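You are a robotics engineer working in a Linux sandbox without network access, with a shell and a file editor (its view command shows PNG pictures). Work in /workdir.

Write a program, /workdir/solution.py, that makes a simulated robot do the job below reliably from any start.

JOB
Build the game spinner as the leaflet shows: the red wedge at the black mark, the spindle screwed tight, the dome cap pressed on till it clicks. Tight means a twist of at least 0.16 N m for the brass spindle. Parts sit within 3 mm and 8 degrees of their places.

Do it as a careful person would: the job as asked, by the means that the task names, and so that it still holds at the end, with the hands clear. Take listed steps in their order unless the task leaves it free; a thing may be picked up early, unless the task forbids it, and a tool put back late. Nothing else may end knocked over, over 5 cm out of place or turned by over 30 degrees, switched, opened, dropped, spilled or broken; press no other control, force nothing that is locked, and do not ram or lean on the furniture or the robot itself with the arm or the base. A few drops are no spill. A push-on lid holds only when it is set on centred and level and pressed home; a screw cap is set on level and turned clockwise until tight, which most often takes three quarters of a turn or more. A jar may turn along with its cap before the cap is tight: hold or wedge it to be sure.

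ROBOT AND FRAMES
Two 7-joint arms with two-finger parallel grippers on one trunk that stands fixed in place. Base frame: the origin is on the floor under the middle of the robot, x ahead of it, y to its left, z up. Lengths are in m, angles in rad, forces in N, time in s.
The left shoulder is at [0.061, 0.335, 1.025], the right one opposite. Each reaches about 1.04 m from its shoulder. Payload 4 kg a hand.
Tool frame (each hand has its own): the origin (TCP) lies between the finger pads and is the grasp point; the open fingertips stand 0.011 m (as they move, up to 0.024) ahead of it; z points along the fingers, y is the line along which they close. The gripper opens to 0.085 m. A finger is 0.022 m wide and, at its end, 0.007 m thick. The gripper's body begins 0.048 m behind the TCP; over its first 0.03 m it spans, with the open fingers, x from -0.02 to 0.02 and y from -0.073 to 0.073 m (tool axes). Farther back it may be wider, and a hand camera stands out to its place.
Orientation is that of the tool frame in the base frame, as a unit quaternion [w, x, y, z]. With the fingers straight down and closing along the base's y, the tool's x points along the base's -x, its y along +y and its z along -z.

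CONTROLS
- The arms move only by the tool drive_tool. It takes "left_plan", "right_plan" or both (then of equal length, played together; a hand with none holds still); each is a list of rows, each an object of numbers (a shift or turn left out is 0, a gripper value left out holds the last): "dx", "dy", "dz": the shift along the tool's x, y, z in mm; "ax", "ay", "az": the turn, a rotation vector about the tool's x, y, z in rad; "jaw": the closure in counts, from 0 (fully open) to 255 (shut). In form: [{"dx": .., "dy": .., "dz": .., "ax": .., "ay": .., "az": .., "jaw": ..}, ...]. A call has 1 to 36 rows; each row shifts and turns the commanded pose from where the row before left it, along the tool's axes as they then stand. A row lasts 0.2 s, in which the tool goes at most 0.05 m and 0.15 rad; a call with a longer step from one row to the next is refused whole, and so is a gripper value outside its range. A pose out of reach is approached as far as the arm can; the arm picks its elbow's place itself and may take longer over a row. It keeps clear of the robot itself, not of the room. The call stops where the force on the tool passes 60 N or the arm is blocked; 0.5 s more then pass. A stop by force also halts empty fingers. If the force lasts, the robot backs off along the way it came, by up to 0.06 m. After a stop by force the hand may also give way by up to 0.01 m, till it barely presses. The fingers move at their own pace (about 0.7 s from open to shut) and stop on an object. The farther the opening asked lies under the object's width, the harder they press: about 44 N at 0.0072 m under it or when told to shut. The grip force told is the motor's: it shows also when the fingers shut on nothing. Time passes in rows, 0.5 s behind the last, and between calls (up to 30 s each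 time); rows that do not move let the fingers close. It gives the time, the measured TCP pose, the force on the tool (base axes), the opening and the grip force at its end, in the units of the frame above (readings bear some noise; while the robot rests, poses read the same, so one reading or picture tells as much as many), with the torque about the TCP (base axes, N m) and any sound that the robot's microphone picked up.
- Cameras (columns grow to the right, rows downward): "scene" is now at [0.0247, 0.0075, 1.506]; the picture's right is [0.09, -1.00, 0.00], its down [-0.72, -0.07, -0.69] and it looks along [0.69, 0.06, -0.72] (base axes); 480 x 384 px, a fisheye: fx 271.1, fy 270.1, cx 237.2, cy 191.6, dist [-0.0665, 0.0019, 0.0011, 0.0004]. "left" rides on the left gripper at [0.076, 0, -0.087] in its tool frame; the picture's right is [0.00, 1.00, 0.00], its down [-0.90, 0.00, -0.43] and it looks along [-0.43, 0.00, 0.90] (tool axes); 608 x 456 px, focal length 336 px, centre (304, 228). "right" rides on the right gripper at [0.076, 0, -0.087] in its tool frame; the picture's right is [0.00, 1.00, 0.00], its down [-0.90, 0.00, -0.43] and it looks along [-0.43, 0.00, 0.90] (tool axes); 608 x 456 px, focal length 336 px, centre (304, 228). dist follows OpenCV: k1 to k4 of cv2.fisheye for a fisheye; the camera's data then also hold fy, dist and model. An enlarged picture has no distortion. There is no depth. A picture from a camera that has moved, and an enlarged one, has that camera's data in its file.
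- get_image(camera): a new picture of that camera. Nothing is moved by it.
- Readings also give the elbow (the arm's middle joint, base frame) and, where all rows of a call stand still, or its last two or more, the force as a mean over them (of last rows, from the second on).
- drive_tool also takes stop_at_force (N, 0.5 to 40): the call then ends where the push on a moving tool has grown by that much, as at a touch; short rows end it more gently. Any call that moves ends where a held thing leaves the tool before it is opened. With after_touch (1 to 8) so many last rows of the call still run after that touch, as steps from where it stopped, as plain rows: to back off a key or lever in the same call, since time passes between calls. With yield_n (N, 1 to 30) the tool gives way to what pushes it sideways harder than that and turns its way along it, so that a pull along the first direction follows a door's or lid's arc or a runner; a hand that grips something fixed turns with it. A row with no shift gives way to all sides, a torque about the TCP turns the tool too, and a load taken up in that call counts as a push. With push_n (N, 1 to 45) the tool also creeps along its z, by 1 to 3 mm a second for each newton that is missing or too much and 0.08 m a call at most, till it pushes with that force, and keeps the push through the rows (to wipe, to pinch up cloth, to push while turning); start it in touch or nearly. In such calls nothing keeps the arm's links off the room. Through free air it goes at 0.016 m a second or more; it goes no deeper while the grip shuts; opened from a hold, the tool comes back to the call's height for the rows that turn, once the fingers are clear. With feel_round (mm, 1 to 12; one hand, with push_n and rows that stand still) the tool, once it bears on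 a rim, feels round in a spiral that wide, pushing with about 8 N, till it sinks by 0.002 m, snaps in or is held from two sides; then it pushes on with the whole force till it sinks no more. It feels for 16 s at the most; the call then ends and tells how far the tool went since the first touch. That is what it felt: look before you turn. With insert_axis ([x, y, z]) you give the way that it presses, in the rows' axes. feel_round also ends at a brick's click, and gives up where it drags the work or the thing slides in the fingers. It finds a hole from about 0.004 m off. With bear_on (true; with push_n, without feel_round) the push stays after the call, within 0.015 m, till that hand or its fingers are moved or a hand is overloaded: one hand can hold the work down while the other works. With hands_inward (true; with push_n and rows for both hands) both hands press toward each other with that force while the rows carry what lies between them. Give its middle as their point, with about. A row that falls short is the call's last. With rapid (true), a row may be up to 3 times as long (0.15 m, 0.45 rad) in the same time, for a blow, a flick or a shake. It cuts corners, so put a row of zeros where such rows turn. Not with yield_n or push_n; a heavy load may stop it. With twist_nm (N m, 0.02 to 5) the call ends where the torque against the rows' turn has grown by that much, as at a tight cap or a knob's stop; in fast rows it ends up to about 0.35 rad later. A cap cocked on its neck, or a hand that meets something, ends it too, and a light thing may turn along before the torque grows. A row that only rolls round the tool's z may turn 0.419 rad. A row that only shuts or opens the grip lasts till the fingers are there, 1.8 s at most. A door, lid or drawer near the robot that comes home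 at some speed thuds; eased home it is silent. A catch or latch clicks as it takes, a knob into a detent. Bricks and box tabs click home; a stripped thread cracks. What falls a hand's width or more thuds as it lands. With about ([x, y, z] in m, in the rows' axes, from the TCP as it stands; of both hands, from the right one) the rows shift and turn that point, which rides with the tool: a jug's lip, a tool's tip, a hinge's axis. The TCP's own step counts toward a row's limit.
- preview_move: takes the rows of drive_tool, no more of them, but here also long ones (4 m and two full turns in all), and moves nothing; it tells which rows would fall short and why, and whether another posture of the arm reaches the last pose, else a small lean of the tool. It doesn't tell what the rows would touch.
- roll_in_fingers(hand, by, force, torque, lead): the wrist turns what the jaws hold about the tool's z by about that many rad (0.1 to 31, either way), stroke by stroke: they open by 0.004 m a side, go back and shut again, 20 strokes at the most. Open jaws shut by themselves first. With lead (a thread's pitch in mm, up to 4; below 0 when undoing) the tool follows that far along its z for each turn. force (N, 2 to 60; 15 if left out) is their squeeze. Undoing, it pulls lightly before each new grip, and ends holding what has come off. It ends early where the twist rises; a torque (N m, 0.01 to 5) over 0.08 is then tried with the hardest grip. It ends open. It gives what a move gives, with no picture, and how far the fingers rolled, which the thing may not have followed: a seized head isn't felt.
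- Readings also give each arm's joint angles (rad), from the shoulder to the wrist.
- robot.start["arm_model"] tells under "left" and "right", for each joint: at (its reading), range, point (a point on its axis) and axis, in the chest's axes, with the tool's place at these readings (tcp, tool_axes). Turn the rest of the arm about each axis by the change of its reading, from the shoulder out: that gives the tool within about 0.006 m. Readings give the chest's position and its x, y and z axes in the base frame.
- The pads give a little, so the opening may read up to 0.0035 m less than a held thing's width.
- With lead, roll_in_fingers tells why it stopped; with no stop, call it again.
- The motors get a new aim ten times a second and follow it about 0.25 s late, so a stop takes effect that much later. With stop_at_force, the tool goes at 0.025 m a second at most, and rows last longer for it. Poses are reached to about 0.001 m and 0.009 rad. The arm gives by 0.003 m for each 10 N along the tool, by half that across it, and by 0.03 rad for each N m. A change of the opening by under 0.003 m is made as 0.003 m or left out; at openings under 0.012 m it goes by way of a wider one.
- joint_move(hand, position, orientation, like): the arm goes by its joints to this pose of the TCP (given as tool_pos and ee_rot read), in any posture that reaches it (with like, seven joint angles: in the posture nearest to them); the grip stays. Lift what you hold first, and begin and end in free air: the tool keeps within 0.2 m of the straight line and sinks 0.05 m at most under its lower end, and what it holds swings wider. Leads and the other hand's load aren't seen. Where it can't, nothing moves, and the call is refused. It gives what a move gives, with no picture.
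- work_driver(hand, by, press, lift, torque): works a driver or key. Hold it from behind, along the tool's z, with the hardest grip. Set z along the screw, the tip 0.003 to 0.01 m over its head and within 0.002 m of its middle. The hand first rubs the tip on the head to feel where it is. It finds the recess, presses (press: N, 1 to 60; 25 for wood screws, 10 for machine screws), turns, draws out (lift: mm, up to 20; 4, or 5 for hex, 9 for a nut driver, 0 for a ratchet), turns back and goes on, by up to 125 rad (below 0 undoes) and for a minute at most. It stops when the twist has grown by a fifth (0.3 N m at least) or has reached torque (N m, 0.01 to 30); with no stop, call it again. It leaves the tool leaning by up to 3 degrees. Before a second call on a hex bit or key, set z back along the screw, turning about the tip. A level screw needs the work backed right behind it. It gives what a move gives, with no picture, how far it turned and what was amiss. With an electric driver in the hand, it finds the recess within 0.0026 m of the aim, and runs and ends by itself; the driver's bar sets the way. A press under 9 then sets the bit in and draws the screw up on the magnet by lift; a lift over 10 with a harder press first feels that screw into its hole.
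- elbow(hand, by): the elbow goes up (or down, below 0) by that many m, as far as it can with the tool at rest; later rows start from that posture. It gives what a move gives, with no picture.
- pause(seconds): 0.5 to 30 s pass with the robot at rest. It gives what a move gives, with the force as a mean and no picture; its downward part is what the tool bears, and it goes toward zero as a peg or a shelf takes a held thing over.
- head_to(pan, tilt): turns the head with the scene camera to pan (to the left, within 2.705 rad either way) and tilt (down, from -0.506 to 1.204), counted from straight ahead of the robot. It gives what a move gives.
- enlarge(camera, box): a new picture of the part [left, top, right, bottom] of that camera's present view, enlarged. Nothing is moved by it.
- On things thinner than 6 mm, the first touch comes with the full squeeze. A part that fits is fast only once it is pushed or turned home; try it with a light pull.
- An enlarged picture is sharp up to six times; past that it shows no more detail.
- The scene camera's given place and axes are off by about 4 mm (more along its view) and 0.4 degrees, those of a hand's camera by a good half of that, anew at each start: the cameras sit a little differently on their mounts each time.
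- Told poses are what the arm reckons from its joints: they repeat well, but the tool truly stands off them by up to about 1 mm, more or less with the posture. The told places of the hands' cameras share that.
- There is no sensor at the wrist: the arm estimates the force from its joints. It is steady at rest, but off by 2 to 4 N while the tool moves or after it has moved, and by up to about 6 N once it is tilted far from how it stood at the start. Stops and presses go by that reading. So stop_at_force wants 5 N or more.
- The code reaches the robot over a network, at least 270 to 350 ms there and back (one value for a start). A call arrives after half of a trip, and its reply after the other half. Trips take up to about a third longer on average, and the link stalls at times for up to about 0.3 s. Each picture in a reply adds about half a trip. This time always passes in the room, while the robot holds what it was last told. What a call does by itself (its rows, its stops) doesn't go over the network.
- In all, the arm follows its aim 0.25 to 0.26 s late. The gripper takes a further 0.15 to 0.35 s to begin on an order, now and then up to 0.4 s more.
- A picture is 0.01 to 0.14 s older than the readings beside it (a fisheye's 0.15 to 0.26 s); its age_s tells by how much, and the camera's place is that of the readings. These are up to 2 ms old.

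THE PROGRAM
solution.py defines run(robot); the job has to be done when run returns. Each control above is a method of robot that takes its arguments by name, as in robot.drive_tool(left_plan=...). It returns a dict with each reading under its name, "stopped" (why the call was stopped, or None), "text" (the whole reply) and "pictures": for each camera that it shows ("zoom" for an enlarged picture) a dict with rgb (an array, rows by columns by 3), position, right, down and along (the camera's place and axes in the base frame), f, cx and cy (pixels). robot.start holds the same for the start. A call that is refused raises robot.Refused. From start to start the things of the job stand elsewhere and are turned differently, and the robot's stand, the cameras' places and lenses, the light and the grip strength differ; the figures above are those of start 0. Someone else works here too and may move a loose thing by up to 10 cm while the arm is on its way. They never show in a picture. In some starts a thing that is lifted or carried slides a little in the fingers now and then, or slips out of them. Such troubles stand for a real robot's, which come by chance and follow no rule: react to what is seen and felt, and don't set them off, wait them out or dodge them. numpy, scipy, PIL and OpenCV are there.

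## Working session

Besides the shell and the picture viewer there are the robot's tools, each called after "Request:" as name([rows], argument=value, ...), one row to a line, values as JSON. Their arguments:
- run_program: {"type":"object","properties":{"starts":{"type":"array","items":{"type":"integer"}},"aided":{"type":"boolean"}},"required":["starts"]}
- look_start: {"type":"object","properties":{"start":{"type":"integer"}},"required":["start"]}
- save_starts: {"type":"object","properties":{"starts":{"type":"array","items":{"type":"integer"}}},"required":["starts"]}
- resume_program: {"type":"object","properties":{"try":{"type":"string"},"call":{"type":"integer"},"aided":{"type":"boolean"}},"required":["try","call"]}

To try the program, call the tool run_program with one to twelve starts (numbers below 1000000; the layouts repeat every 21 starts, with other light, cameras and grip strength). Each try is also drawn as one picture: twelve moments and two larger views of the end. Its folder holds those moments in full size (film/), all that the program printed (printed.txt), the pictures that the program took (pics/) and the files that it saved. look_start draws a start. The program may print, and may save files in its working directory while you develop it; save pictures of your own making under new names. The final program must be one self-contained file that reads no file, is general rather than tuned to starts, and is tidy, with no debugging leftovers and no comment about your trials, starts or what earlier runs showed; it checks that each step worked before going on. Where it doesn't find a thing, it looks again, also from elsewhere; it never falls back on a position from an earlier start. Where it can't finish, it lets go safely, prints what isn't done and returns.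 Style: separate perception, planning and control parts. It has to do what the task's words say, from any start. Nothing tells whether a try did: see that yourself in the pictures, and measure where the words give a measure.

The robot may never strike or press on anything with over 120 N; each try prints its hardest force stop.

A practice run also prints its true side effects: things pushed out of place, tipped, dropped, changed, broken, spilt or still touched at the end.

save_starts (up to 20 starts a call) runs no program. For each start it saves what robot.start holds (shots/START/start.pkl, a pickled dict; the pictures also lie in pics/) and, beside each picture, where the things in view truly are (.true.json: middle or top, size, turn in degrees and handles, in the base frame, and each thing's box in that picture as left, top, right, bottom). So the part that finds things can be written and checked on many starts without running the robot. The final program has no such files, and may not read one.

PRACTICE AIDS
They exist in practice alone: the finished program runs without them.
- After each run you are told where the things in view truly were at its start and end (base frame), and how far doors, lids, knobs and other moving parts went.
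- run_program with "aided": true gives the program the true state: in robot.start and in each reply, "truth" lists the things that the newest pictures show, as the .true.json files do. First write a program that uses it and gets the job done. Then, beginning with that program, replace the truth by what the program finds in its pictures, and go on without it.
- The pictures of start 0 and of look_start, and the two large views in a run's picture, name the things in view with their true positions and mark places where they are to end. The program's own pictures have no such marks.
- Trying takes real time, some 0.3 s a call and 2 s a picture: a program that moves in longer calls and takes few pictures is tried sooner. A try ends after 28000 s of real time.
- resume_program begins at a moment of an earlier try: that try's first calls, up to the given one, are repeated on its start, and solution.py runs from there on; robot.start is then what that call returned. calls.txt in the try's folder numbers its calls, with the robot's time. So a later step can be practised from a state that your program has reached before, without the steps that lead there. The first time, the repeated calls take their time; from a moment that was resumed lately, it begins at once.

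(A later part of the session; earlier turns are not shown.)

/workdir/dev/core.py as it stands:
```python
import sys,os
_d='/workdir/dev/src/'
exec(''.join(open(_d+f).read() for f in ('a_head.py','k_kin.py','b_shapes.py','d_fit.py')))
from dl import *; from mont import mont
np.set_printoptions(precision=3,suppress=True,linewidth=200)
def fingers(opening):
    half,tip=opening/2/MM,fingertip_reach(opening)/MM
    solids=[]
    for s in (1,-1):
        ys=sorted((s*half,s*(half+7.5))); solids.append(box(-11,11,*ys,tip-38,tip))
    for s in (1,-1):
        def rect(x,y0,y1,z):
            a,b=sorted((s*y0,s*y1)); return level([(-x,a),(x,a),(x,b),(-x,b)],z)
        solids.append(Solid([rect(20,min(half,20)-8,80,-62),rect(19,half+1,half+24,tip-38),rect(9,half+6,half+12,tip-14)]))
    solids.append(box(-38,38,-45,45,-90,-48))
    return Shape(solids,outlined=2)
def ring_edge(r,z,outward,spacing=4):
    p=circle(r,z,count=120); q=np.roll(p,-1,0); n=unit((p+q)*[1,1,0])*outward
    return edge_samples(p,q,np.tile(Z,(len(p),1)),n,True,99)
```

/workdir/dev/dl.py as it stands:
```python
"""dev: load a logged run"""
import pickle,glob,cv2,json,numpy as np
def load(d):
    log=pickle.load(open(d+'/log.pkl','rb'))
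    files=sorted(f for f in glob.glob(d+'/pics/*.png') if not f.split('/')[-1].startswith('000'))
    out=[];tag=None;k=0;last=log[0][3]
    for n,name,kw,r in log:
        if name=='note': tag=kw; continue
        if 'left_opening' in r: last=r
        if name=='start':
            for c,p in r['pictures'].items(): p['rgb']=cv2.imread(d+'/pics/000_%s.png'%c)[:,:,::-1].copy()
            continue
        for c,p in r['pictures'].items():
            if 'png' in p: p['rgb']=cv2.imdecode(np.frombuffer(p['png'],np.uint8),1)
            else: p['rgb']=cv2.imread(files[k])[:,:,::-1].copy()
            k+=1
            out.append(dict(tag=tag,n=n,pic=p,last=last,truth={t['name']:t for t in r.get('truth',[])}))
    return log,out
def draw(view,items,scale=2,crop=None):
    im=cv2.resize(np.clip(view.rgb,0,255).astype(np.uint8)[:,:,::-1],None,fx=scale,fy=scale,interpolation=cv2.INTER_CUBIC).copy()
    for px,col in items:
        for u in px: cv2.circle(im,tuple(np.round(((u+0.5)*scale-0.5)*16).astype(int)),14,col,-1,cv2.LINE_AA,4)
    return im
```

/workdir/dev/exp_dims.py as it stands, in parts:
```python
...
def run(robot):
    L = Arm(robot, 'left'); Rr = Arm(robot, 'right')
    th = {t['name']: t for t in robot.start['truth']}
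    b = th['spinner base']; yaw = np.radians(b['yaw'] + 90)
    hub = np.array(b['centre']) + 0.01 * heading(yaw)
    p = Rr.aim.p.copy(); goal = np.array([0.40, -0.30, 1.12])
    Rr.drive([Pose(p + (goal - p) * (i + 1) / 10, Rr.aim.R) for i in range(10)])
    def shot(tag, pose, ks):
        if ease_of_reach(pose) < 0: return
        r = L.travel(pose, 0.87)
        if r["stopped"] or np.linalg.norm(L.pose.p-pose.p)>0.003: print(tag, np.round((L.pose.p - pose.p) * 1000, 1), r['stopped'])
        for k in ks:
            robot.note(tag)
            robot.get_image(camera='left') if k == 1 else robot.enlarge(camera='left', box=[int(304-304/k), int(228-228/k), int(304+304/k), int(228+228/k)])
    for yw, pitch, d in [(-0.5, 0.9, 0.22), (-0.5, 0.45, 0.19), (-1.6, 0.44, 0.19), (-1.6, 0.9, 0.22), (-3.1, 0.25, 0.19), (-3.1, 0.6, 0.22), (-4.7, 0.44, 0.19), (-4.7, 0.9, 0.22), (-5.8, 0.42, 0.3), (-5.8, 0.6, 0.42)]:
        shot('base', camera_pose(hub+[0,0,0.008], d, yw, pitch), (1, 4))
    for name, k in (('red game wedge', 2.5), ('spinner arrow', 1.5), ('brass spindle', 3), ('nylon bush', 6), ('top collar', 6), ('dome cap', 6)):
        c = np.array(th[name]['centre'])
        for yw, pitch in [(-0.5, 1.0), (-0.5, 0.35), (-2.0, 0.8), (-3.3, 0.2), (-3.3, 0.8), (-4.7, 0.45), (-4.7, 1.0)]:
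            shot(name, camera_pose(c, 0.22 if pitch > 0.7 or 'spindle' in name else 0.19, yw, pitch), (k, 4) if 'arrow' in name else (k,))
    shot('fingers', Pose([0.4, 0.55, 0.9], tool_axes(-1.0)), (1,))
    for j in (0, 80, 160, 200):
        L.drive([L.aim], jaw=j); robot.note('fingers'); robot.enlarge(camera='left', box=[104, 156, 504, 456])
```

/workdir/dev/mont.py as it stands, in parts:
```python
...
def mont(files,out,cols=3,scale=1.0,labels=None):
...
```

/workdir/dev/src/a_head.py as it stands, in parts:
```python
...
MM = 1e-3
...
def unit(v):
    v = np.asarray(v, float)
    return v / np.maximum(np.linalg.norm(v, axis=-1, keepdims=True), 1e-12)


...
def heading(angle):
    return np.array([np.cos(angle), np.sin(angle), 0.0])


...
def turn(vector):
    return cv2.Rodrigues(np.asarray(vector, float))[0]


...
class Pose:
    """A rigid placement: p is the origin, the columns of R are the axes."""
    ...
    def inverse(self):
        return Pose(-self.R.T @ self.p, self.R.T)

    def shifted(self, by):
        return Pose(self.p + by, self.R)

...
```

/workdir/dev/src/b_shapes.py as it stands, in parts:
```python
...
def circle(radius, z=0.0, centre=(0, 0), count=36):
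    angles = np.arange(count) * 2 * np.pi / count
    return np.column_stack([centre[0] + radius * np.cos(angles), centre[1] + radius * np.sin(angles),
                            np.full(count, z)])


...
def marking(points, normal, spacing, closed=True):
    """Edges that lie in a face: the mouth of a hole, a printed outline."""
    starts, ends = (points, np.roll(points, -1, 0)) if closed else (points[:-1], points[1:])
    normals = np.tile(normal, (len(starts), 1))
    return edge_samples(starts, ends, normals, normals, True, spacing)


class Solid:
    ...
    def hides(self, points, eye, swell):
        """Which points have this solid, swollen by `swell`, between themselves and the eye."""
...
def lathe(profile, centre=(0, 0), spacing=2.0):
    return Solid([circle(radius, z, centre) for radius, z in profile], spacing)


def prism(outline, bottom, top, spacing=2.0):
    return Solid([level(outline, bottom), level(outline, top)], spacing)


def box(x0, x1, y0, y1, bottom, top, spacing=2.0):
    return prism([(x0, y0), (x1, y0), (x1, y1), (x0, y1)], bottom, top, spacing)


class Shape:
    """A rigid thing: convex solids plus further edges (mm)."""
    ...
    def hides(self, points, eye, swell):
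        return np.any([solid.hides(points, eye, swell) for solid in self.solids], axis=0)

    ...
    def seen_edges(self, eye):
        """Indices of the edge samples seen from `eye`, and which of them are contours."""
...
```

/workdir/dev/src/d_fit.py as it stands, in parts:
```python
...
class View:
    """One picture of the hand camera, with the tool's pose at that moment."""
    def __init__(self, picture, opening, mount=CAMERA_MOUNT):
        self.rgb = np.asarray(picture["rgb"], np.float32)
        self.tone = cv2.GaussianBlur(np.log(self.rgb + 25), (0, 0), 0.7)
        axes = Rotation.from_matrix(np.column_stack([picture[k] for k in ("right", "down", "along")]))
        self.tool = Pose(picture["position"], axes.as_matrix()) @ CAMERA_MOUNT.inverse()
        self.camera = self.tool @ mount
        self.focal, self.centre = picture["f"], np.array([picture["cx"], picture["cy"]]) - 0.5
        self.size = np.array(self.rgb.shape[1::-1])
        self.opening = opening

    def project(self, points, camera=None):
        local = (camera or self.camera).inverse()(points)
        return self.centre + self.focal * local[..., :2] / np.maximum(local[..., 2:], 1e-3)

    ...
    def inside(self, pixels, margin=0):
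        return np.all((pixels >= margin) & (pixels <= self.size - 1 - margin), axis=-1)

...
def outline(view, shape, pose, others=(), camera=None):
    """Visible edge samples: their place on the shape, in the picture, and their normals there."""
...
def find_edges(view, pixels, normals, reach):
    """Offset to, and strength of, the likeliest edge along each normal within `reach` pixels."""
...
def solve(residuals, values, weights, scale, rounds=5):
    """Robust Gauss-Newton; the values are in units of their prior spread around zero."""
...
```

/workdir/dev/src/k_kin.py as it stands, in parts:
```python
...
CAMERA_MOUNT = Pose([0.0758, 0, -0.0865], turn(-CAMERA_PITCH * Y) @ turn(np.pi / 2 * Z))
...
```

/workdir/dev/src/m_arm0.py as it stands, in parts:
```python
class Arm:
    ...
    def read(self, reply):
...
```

```bash
cd /workdir/dev; python3 - <<'E'
s=open('core.py').read()
s=s.replace("solids.append(box(-38,38,-45,45,-90,-48))","solids.append(box(-20,20,-45,45,-78,-48))")
open('core.py','w').write(s)
E
cat > dims2.py <<'E'
import core
from core import *
from scipy.optimize import least_squares
# frozen sample counts so that the dimensions can vary
COUNTS=[];POS=[0]
def edge_samples(starts, ends, first, second, sharp, spacing):
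    if POS[0]>=len(COUNTS): COUNTS.append(np.maximum(1, np.round(np.linalg.norm(ends - starts, axis=1) / spacing)).astype(int))
    counts=COUNTS[POS[0]];POS[0]+=1
    index = np.repeat(np.arange(len(starts)), counts)
    share = np.concatenate([(np.arange(n) + 0.5) / n for n in counts])[:, None]
    along = (ends - starts)[index]
    return np.column_stack([starts[index] + share * along, unit(along), first[index], second[index],np.broadcast_to(sharp, len(starts))[index]])
core.edge_samples=edge_samples
log,pics=load('../runs/008_start0')
def fit(tag,build,d0,pose0,pose_sig,mount=None,reaches=(14,10,7,5,4,3,3),vsig=0.35,extra=None,show=None):
    COUNTS.clear(); names=list(d0); dv=np.array(list(d0.values()),float); nd=len(dv)
    V=[View(p['pic'],p['last']['left_opening']) for p in pics if p['tag']==tag]
    cache={}
    def shape(x):
        k=x[:nd].tobytes()
        if k not in cache: POS[0]=0; cache[k]=build(**dict(zip(names,x[:nd])))
        return cache[k]
    x=np.concatenate([dv,np.zeros(12+3*len(V))]); shape(x)
    POS[0]=10**6; core.edge_samples=ES; F=fingers(0.0853); core.edge_samples=edge_samples
    def un(x):
        u=x[nd:]; m=mount if mount else CAMERA_MOUNT@Pose(u[6:9]*MM,turn(u[9:12]*1e-3))
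        return Pose(pose0.p+u[:3]*MM,turn(u[3:6]*1e-2)@pose0.R),[v.tool.shifted(u[12+3*i:][:3]*MM)@m for i,v in enumerate(V)],m
    for reach in reaches:
        sh=shape(x); pose,cams,m=un(x); obs=[]
        for i,(v,cam) in enumerate(zip(V,cams)):
            idx,_=sh.seen_edges(pose.inverse()(cam.p)); P=pose(sh.points[idx])
            b=v.tool.inverse(); keep=~F.hides(b(P),b(cam.p),1.5*MM)
            px=v.project(P,cam); al=unit(v.project(P+1e-4*sh.tangents[idx]@pose.R.T,cam)-px); n=al[:,::-1]*[1,-1]
            keep&=v.inside(px,5)
            if keep.sum()<5: continue
            o,st=find_edges(v,px[keep],n[keep],reach*(1 if v.focal>400 else 0.5))
            obs.append((i,v,idx[keep],px[keep]+o[:,None]*n[keep],n[keep],np.sqrt(np.minimum(st/0.06,1))))
        def res(x):
            sh=shape(x); pose,cams,m=un(x)
            return np.concatenate([w*((v.project(pose(sh.points[idx]),cams[i])-q)*n).sum(1) for i,v,idx,q,n,w in obs])
        sig=np.concatenate([np.full(nd,0.15 if reach>9 else 1.0),pose_sig,[2]*3,[4]*3,np.full(3*len(V),vsig/4)]); x0=np.concatenate([dv,np.zeros(len(x)-nd)])
        y=solve(lambda y:res(x0+y*sig),(x-x0)/sig,1.0,reach/3,rounds=4); x=x0+y*sig
    print(tag,'med',np.median(np.abs(res(x))).round(2),dict(zip(names,x[:nd].round(2).tolist())))
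    print('   pose',x[nd:nd+6].round(2),'mount',x[nd+6:nd+12].round(2),'view rms',x[nd+12:].reshape(-1,3).std(0).round(2))
    sh=shape(x); pose,cams,m=un(x)
    return m,[draw(v,[(v.project(pose(sh.points[idx]),cams[i]),(0,255,0))],1) for i,v,idx,q,n,w in obs]
import importlib
ns={}; exec(open('src/a_head.py').read()+open('src/b_shapes.py').read(),ns); ES=ns['edge_samples']
def base(ri,ro,hr,hubr,hubh,hubc,m0,m1,mw,studh,sr,sc):
    return Shape([lathe([(hubr,0),(hubr,hubh-hubc),(hubr-hubc,hubh)],spacing=2),lathe([(sr,hubh),(sr,studh-sc),(sr-sc,studh)],spacing=1)],
      [ring_edge(ri,hr,-1),ring_edge(ro,hr,1),marking(np.array([[m0,mw,0],[m0,-mw,0],[m1,0,0]]),Z,2)])
m,ims=fit('base',base,dict(ri=95.8,ro=103.1,hr=5.2,hubr=20.1,hubh=7,hubc=1,m0=-125.7,m1=-106.6,mw=13.3,studh=22,sr=4,sc=1.2),Pose([0.705,0.37,0.783]),[2,2,2,1e-3,1e-3,1])
mont([i for k,i in enumerate(ims) if k%2][:6],'m.png',3)
out=[]
def wedge(x0,w0,R,w1,h,kx,kr,kh,kc):
    a=np.arcsin(w1/R); arc=np.linspace(-a,a,9)
    o=np.concatenate([[[x0,w0],[x0,-w0]],np.column_stack([R*np.cos(arc),R*np.sin(arc)])])
    return Shape([prism(o,0,h),lathe([(kr,h),(kr,kh-kc),(kr-kc,kh)],(kx,0))])
_,i=fit('red game wedge',wedge,dict(x0=20.5,w0=7,R=95,w1=35,h=8,kx=67,kr=7,kh=27,kc=2),Pose([0.687-0.058,0.542,0.761]),[1,2,2,1e-3,1e-3,1],m,reaches=(20,14,10,7,5,4,3,3)); out+=i[:1]+i[-2:]
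def spindle(r,h,c,pr,H,pc):
    return Shape([lathe([(r,0),(r,h-c),(r-c,h)]),lathe([(pr,h),(pr,H-pc),(pr-pc,H)])])
_,i=fit('brass spindle',spindle,dict(r=13.2,h=24,c=1,pr=4,H=68,pc=1.2),Pose([0.58,0.22,0.761]),[2,2,2,1e-3,1e-3,1e-3],m); out+=i[:1]+i[-2:]
def ring(r,h,hole):
    return Shape([lathe([(r,0),(r,h)])],[marking(circle(hole,h),Z,2),marking(circle(hole,0),-Z,2)])
_,i=fit('top collar',ring,dict(r=10.3,h=9,hole=4.3),Pose([0.485,0.187,0.75]),[2,2,2,1e-3,1e-3,1e-3],m); out+=i[-1:]
Rb=turn(-np.radians(44)*Y)
_,i=fit('nylon bush',ring,dict(r=12,h=10,hole=4.4),Pose(np.array([0.534,0.342,0.762])-Rb@[0,0,0.005],Rb),[2,2,2,2,2,1e-3],m); out+=i[-1:]
def cap(r,h,r2,H):
    return Shape([lathe([(r,0),(r,h),(r2,H)])])
_,i=fit('dome cap',cap,dict(r=11,h=16,r2=7,H=21),Pose([0.388,0.279,0.75]),[2,2,2,1e-3,1e-3,1e-3],m); out+=i[-1:]
def arrow(r,h,hole,sw,s0,s1,hx,hw,tip,tx,tw,tw0,tail,f0,f1):
    return Shape([lathe([(r,0),(r,h)]),box(tx,hx,-sw,sw,s0,s1),prism([(hx,-hw),(tip,0),(hx,hw)],f0,f1),prism([(tail,tw),(tail,-tw),(tx,-tw0),(tx,tw0)],f0,f1)],[marking(circle(hole,h),Z,2)])
_,i=fit('spinner arrow',arrow,dict(r=13,h=13,hole=4.6,sw=6,s0=1,s1=7,hx=56,hw=15,tip=82,tx=-62,tw=15,tw0=6.5,tail=-82,f0=1,f1=7),Pose([0.58,0.592,0.761],turn(-np.pi/2*Z)),[2,2,2,1e-3,1e-3,1],m); out+=[i[0],i[-2],i[-1]]
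mont(out,'m2.png',3)
pickle.dump((m.p,m.R),open('mount0.pkl','wb'))
E
time python3 dims2.py
```

```text
base med 0.27 {'ri': 95.77, 'ro': 103.21, 'hr': 4.56, 'hubr': 20.04, 'hubh': 6.56, 'hubc': 1.54, 'm0': -125.02, 'm1': -106.58, 'mw': 12.89, 'studh': 20.5, 'sr': 3.47, 'sc': 0.5}
   pose [-0.38  0.23  0.89 -0.   -0.   -0.21] mount [ 1.73  0.26 -2.64 -4.83  0.97  0.91] view rms [0.07 0.06 0.05]
red game wedge med 0.31 {'x0': 20.66, 'w0': 6.49, 'R': 95.31, 'w1': 34.71, 'h': 6.74, 'kx': 66.22, 'kr': 6.58, 'kh': 25.93, 'kc': 1.3}
   pose [-0.38  0.34 -0.07  0.   -0.   -0.11] mount [0. 0. 0. 0. 0. 0.] view rms [0.11 0.12 0.03]
brass spindle med 0.35 {'r': 13.29, 'h': 23.88, 'c': 1.54, 'pr': 4.0, 'H': 67.88, 'pc': 1.24}
   pose [-0.27  0.13 -0.38  0.    0.    0.  ] mount [0. 0. 0. 0. 0. 0.] view rms [0.09 0.06 0.08]
top collar med 0.22 {'r': 10.55, 'h': 9.0, 'hole': 4.5}
   pose [-0.75  0.22 -0.56 -0.    0.    0.  ] mount [0. 0. 0. 0. 0. 0.] view rms [0.18 0.02 0.05]
nylon bush med 0.18 {'r': 12.07, 'h': 10.11, 'hole': 4.49}
   pose [-0.46  0.77 -0.51 -0.21 -0.71 -0.  ] mount [0. 0. 0. 0. 0. 0.] view rms [0.08 0.08 0.07]
dome cap med 0.26 {'r': 10.97, 'h': 15.15, 'r2': 7.01, 'H': 20.02}
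   pose [-0.14  0.24 -0.63 -0.    0.   -0.  ] mount [0. 0. 0. 0. 0. 0.] view rms [0.1  0.05 0.03]
spinner arrow med 0.28 {'r': 12.98, 'h': 12.96, 'hole': 4.47, 'sw': 5.91, 's0': 0.31, 's1': 4.55, 'hx': 56.43, 'hw': 14.63, 'tip': 81.89, 'tx': -62.81, 'tw': 14.6, 'tw0': 6.06, 'tail': -81.94, 'f0': 0.25, 'f1': 4.65}
   pose [-0.24  0.24 -0.7  -0.    0.   -0.04] mount [0. 0. 0. 0. 0. 0.] view rms [0.1  0.07 0.05]
real	0m12.077s
user	0m18.153s
sys	0m0.511s
```

View /workdir/dev/m2.png

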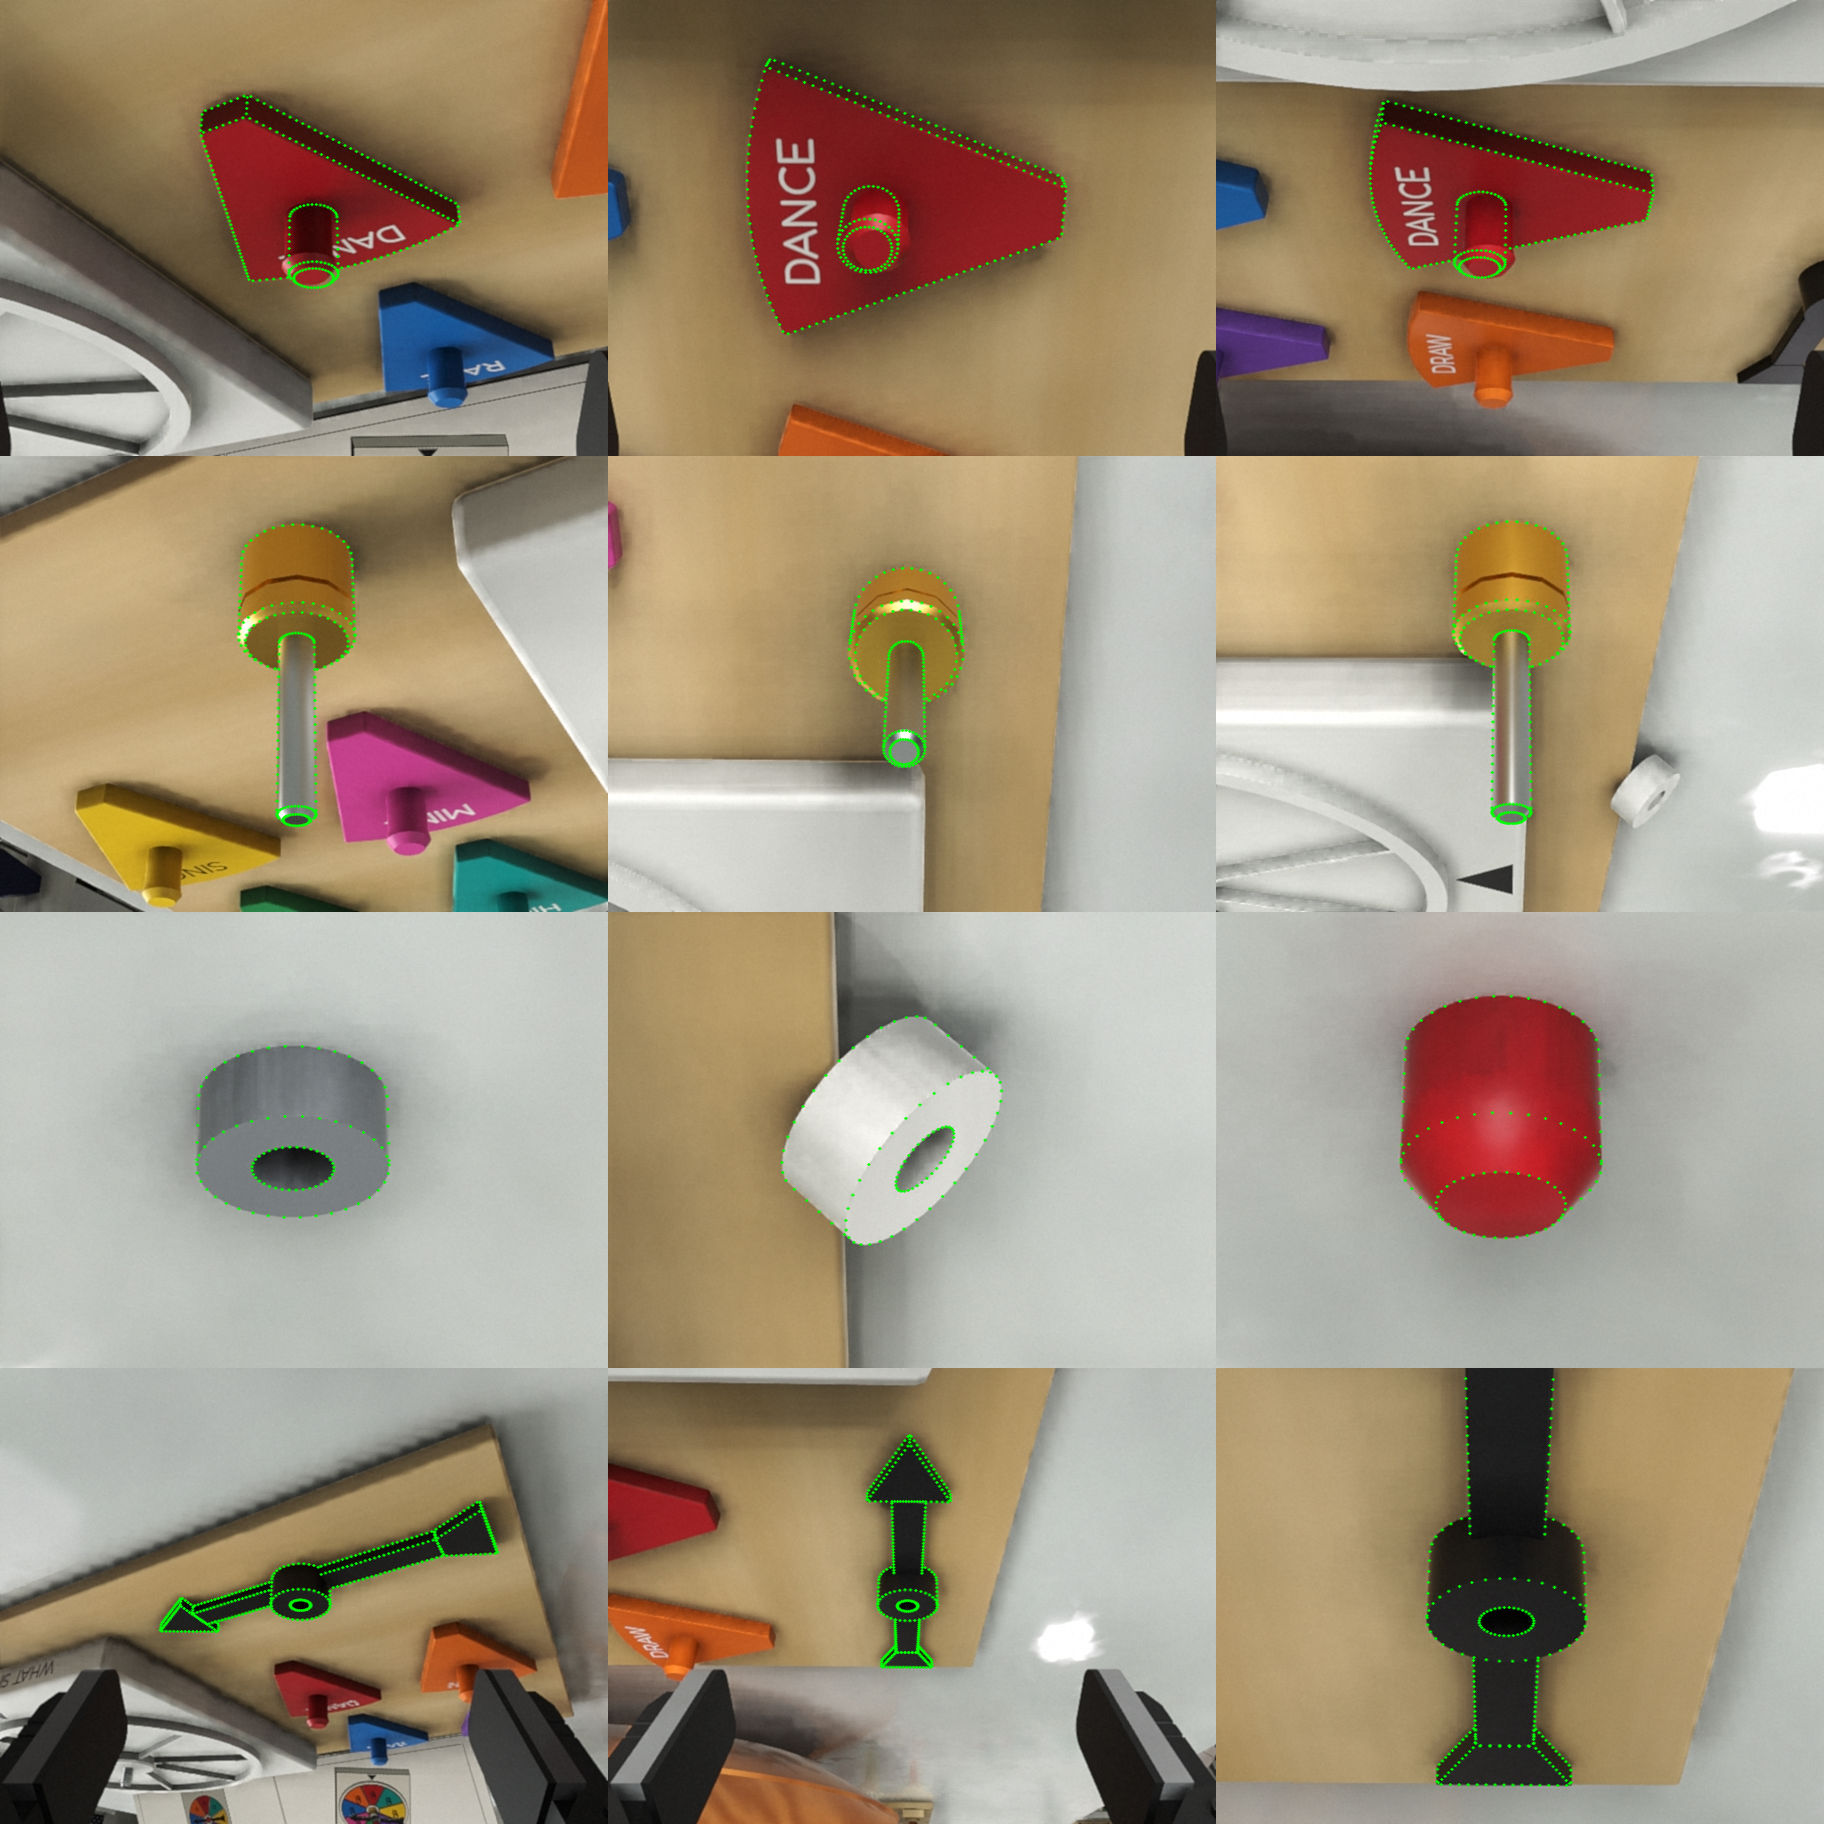

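```bash
cd /workdir/dev; python3 - <<'E'
s=open('dims2.py').read()
s=s[:s.index('out=[]')]+'''
mont([i for k,i in enumerate(ims) if k%2][:3],'m.png',3)
def wedge(x0,w0,R,w1,h,kx,kr,k1,kr1,k2,kr2):
    a=np.arcsin(w1/R); arc=np.linspace(-a,a,9)
    o=np.concatenate([[[x0,w0],[x0,-w0]],np.column_stack([R*np.cos(arc),R*np.sin(arc)])])
    return Shape([prism(o,0,h),lathe([(kr,h),(kr,k1)],(kx,0)),lathe([(kr1,k1),(kr2,k2)],(kx,0))])
_,i=fit('red game wedge',wedge,dict(x0=20.6,w0=6.5,R=95.3,w1=34.7,h=7,kx=66,kr=7,k1=23.5,kr1=7.6,k2=27,kr2=5.3),Pose([0.687-0.058,0.542,0.7605]),[1,2,0.5,1e-3,1e-3,1],m,reaches=(7,5,4,3,3))
V=[View(p['pic'],p['last']['left_opening'],m) for p in pics if p['tag']=='fingers']
core.edge_samples=ES
fi=[draw(v,[(outline(v,fingers(v.opening),v.tool)[1],(0,255,0))],1) for v in V[1:4]]
mont([j for k,j in enumerate(ims) if k%2][:3]+[cv2.resize(j[114:342,152:456],None,fx=2,fy=2) for j in i[:1]+i[-2:]]+fi,'m.png',3)
'''
open('dims3.py','w').write(s)
E
python3 dims3.py
```

```text
base med 0.27 {'ri': 95.77, 'ro': 103.21, 'hr': 4.56, 'hubr': 20.04, 'hubh': 6.56, 'hubc': 1.54, 'm0': -125.02, 'm1': -106.58, 'mw': 12.89, 'studh': 20.5, 'sr': 3.47, 'sc': 0.5}
   pose [-0.38  0.23  0.89 -0.   -0.   -0.21] mount [ 1.73  0.26 -2.64 -4.83  0.97  0.91] view rms [0.07 0.06 0.05]
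red game wedge med 0.31 {'x0': 20.58, 'w0': 6.49, 'R': 95.23, 'w1': 34.72, 'h': 6.74, 'kx': 65.93, 'kr': 6.99, 'k1': 22.89, 'kr1': 7.74, 'k2': 25.74, 'kr2': 5.55}
   pose [-0.3   0.34  0.41  0.   -0.   -0.12] mount [0. 0. 0. 0. 0. 0.] view rms [0.11 0.11 0.03]
```

View /workdir/dev/m.png

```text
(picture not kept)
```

```bash
cd /workdir/dev; python3 - <<'E'
s=open('dims3.py').read()
s=s.replace("kx=66,kr=7,k1=23.5,kr1=7.6,k2=27,kr2=5.3","kx=64.6,kr=6.8,k1=23.2,kr1=7.6,k2=26,kr2=5.2")
open('dims3.py','w').write(s)
E
python3 dims3.py | tail -2
cat > dims_f.py <<'E'
from core import *
def pad(hw,yi,yo,tip,back):
    out=[]
    for s in (1,-1):
        segs=[([hw,s*yi,tip],[hw,s*yo,tip],8),([hw,s*yo,tip],[hw,s*yo,tip-8],6),([hw,s*yi,tip],[-hw,s*yi,tip],10),([-hw,s*yi,tip],[-hw,s*yi,back+4],16)]
        for a,b,n in segs:
            a,b=np.array(a,float),np.array(b,float); t=np.linspace(0.15,0.85,n)[:,None]
            out.append(np.column_stack([(a+t*(b-a))*MM,np.tile(unit(b-a),(n,1))]))
    return np.concatenate(out)
d0=np.array([11,42.6,49.4,9.3,-28.]); names='hw yi yo tip back'.split()
bs=Shape([lathe([(20.04,0),(20.04,5.5),(18.5,7)],spacing=99)],[ring_edge(95.8,5,-1),ring_edge(103.2,5,1),marking(np.array([[-125.2,13,.4],[-125.2,-13,.4],[-106.6,0,.4]]),Z,2)])
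F=fingers(0.0853); S=[]
for d in ['007_start%d'%s for s in (0,7,12,16,19,20)]:
    log,pics=load('../runs/'+d); b=pics[2]['truth']['spinner base']; yaw=np.radians(b['yaw']+90)
    S.append((Pose(np.array(b['centre'])+0.01*heading(yaw)+[0,0,0.001],turn(yaw*Z)),[View(p['pic'],0.0853) for p in pics[1:]]))
def un(x,k):
    u=x[5+10*k:][:10]; return CAMERA_MOUNT@Pose(u[:3]*MM,turn(u[3:6]*1e-3)),Pose(S[k][0].p+u[6:9]*MM,turn(u[9]*1e-2*Z)@S[k][0].R)
x0=np.concatenate([d0,np.zeros(10*len(S))]); x=x0.copy()
for zs in (0.05,3):
  sig=np.concatenate([[0.02,1,1,1,0.01] if zs<1 else [1e-3]*5]+[[2,2,2,4,4,4,2,2,zs,1]]*len(S))
  if zs>1: x0[:5]=x[:5]
  for reach in (9,6,4,3,2,2):
    ob=[];of=[]
    for k,(_,V) in enumerate(S):
        m,pose=un(x,k); E=pad(*x[:5])
        for v in V:
            P,px,n,_=outline(v,bs,pose,[(F,v.tool)],v.tool@m)
            if len(P)>5: o,st=find_edges(v,px,n,reach); ob.append((k,v,P,px+o[:,None]*n,n,np.sqrt(np.minimum(st/0.06,1))))
            px=v.project(E[:,:3],m); n=unit(v.project(E[:,:3]+1e-4*E[:,3:],m)-px)[:,::-1]*[1,-1]
            o,st=find_edges(v,px,n,reach); of.append((k,v,px+o[:,None]*n,n,np.sqrt(np.minimum(st/0.3,1))))
    def res(x):
        U=[un(x,k) for k in range(len(S))]; E=pad(*x[:5])
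        return np.concatenate([w*((v.project(U[k][1](P),v.tool@U[k][0])-q)*n).sum(1) for k,v,P,q,n,w in ob]+[w*((v.project(E[:,:3],U[k][0])-q)*n).sum(1) for k,v,q,n,w in of])
    x=x0+sig*solve(lambda y:res(x0+y*sig),(x-x0)/sig,1.0,reach/3,3)
  print(dict(zip(names,x[:5].round(2).tolist()))); print(x[5:].reshape(-1,10).round(2))
  r=res(x)[-len(of)*80:].reshape(len(S),-1,80); print(np.median(r,1)[:,[3,10,18,26,38,43,50,58,66,78]].round(2))
E
python3 dims_f.py
```

```text
red game wedge med 0.29 {'x0': 20.72, 'w0': 6.5, 'R': 95.37, 'w1': 34.72, 'h': 6.75, 'kx': 64.08, 'kr': 6.21, 'k1': 23.35, 'kr1': 7.2, 'k2': 26.38, 'kr2': 4.95}
   pose [-0.44  0.32  0.44  0.   -0.   -0.11] mount [0. 0. 0. 0. 0. 0.] view rms [0.12 0.11 0.03]
{'hw': 10.97, 'yi': 42.86, 'yo': 49.29, 'tip': 10.24, 'back': -28.0}
[[ 1.64  1.14 -3.29 -2.82  1.06  0.46 -0.41  0.35 -0.01  0.07]
 [-1.31  1.    2.89 -2.11  1.43 -4.   -0.38 -0.62 -0.12 -0.93]
 [ 0.24  0.3  -0.71  3.34 -3.37 -1.57 -0.22 -0.28  0.03  0.22]
 [-1.43 -0.81  0.74 -2.97 -1.75 -3.13  0.27  0.31  0.04  0.08]
 [ 1.56  2.15 -4.57  3.65 -0.6   5.37 -0.31 -0.31 -0.03  0.16]
 [-2.57  0.94 -1.7   0.03 -4.05 -1.52  0.06  0.93 -0.05 -0.39]]
[[-0.05  0.62  0.09 -0.09 -0.15 -0.01 -0.66 -0.07  0.14  0.06]
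 [ 0.   -0.53 -0.2   0.02  0.12  0.    0.54  0.33  0.01 -0.06]
 [ 0.02  0.76  0.06  0.03 -0.08 -0.02 -0.48 -0.09  0.08 -0.04]
 [ 0.32 -0.17  1.46  0.15  0.11 -0.45  0.41 -1.19  0.05 -0.13]
 [ 0.    0.55  0.12 -0.06 -0.    0.05 -0.16 -0.14  0.1   0.  ]
 [ 0.05 -0.56 -0.24 -0.57  0.52 -0.2  -0.32 -0.26  0.26  0.08]]
{'hw': 10.97, 'yi': 42.86, 'yo': 49.29, 'tip': 10.24, 'back': -28.0}
[[ 1.65  1.15 -3.29 -2.77  1.04  0.49 -0.41  0.35 -0.01  0.07]
 [-1.29  0.93  3.12 -1.89  1.38 -3.9  -0.37 -0.63 -0.48 -0.96]
 [ 0.23  0.3  -0.74  3.27 -3.34 -1.66 -0.22 -0.28  0.09  0.24]
 [-1.42 -0.38 -0.15 -2.81 -1.72 -3.19  0.22  0.33  1.01  0.09]
 [ 1.57  2.15 -4.55  3.71 -0.63  5.4  -0.31 -0.31 -0.09  0.16]
 [-2.62  1.43 -1.64  1.87 -3.97  0.28  0.06  0.94 -0.18 -0.59]]
[[ 0.06  0.42  0.09 -0.1  -0.07  0.01 -0.71 -0.1   0.14  0.01]
 [ 0.   -0.52  0.    0.03  0.14 -0.01  0.49  0.04 -0.05 -0.11]
 [ 0.02  0.82  0.07 -0.   -0.08 -0.01 -0.5  -0.05  0.08 -0.02]
 [ 0.03  0.18  0.23  0.13  0.04  0.02 -0.1  -0.02 -0.1  -0.19]
 [-0.02  0.52  0.14 -0.07 -0.02  0.02 -0.19 -0.22  0.1   0.04]
 [ 0.09  0.57 -0.1  -0.04 -0.28  0.   -0.61 -0.1   0.22  0.06]]
```

```bash
cd /workdir/dev; python3 - <<'E'
s=open('src/d_fit.py').read()
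s=s.replace("self.tone = cv2.GaussianBlur(np.log(self.rgb + 25), (0, 0), 0.7)","self.tone = cv2.GaussianBlur(self.rgb, (0, 0), 0.7) / np.percentile(self.rgb[::4, ::4], 80)")
open('src/d_fit.py','w').write(s)
s=open('dims2.py').read()
s=s.replace("def wedge(x0,w0,R,w1,h,kx,kr,kh,kc):","def wedge(x0,w0,R,w1,h,kx,kr,k1,kr1,k2,kr2):").replace("lathe([(kr,h),(kr,kh-kc),(kr-kc,kh)],(kx,0))","lathe([(kr,h),(kr,k1)],(kx,0)),lathe([(kr1,k1),(kr2,k2)],(kx,0))").replace("kx=67,kr=7,kh=27,kc=2","kx=64,kr=6.3,k1=23.4,kr1=7.3,k2=26.5,kr2=5").replace("reaches=(20,14,10,7,5,4,3,3)","reaches=(7,5,4,3,3)").replace("[0.687-0.058,0.542,0.761]),[1,2,2,","[0.687-0.058,0.542,0.7605]),[1,2,0.5,")
s=s.replace("ri=95.8,ro=103.1,hr=5.2,hubr=20.1,hubh=7,hubc=1,m0=-125.7,m1=-106.6,mw=13.3,studh=22,sr=4,sc=1.2),Pose([0.705,0.37,0.783])","ri=95.8,ro=103.1,hr=4.6,hubr=20.1,hubh=6.6,hubc=1.5,m0=-125.2,m1=-106.6,mw=13,studh=20.6,sr=3.9,sc=1.1),Pose([0.705,0.37,0.784])").replace("[2,2,2,1e-3,1e-3,1])\nmont","[2,2,2,1e-3,1e-3,1],reaches=(14,10,5,3,2,2,2))\nmont")
open('dims2.py','w').write(s)
E
python3 dims2.py; python3 dims_f.py | tail -13
```

```text
base med 0.2 {'ri': 95.77, 'ro': 103.08, 'hr': 4.51, 'hubr': 20.01, 'hubh': 6.52, 'hubc': 1.53, 'm0': -125.0, 'm1': -106.06, 'mw': 13.22, 'studh': 20.47, 'sr': 3.43, 'sc': 0.46}
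   pose [-0.39  0.21 -0.06 -0.    0.   -0.27] mount [ 1.75  0.29 -2.44 -4.71  0.87  0.95] view rms [0.08 0.06 0.06]
red game wedge med 0.27 {'x0': 20.49, 'w0': 6.61, 'R': 95.09, 'w1': 34.74, 'h': 6.86, 'kx': 63.84, 'kr': 6.34, 'k1': 23.34, 'kr1': 7.17, 'k2': 26.37, 'kr2': 4.96}
   pose [-0.23  0.19  0.51 -0.   -0.   -0.03] mount [0. 0. 0. 0. 0. 0.] view rms [0.09 0.07 0.07]
brass spindle med 0.29 {'r': 13.3, 'h': 23.93, 'c': 1.54, 'pr': 3.99, 'H': 67.88, 'pc': 1.23}
   pose [-0.28  0.13 -0.4   0.    0.    0.  ] mount [0. 0. 0. 0. 0. 0.] view rms [0.09 0.06 0.08]
top collar med 0.17 {'r': 10.54, 'h': 9.01, 'hole': 4.52}
   pose [-0.75  0.22 -0.57 -0.    0.    0.  ] mount [0. 0. 0. 0. 0. 0.] view rms [0.18 0.02 0.05]
nylon bush med 0.15 {'r': 12.05, 'h': 10.09, 'hole': 4.51}
   pose [-0.47  0.77 -0.5  -0.18 -0.69 -0.  ] mount [0. 0. 0. 0. 0. 0.] view rms [0.08 0.08 0.07]
dome cap med 0.21 {'r': 10.99, 'h': 15.06, 'r2': 7.02, 'H': 20.01}
   pose [-0.14  0.23 -0.61 -0.    0.   -0.  ] mount [0. 0. 0. 0. 0. 0.] view rms [0.11 0.05 0.03]
spinner arrow med 0.21 {'r': 12.99, 'h': 12.99, 'hole': 4.49, 'sw': 5.92, 's0': 0.3, 's1': 4.61, 'hx': 56.33, 'hw': 14.7, 'tip': 81.87, 'tx': -62.74, 'tw': 14.71, 'tw0': 6.11, 'tail': -81.9, 'f0': 0.29, 'f1': 4.74}
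   pose [-0.24  0.23 -0.71 -0.    0.   -0.05] mount [0. 0. 0. 0. 0. 0.] view rms [0.1  0.07 0.05]
{'hw': 10.97, 'yi': 42.84, 'yo': 49.32, 'tip': 10.77, 'back': -28.0}
[[ 1.63  0.85 -3.02 -3.42  1.1   0.58 -0.4   0.28 -0.21 -0.07]
 [-1.33  1.47  2.18 -1.44  1.49 -4.16 -0.44 -0.6   0.51 -0.9 ]
 [ 0.25 -0.   -0.47  2.64 -3.44 -1.28 -0.21 -0.38 -0.1  -0.05]
 [-1.42 -0.61  0.31 -2.92 -1.74 -3.08  0.24  0.3   0.56  0.04]
 [ 1.57  1.87 -4.2   3.25 -0.7   5.46 -0.29 -0.37 -0.39 -0.04]
 [-2.64  1.14 -1.4   1.24 -3.91  0.49  0.08  0.86 -0.36 -0.76]]
[[ 0.04  0.25  0.07 -0.01 -0.04 -0.02 -0.41 -0.06  0.11 -0.02]
 [ 0.    0.16  0.07  0.06  0.12  0.11 -0.2  -0.04 -0.02 -0.02]
 [ 0.06  0.52  0.06 -0.01 -0.01 -0.14 -0.4  -0.02  0.01 -0.06]
 [-0.04  0.29  0.24  0.1   0.09  0.02 -0.2   0.01 -0.05 -0.13]
 [-0.02  0.17  0.1  -0.02  0.02  0.02 -0.2  -0.28  0.09 -0.01]
 [ 0.05  0.51 -0.08  0.04 -0.13 -0.15 -0.37 -0.03  0.24  0.06]]
```

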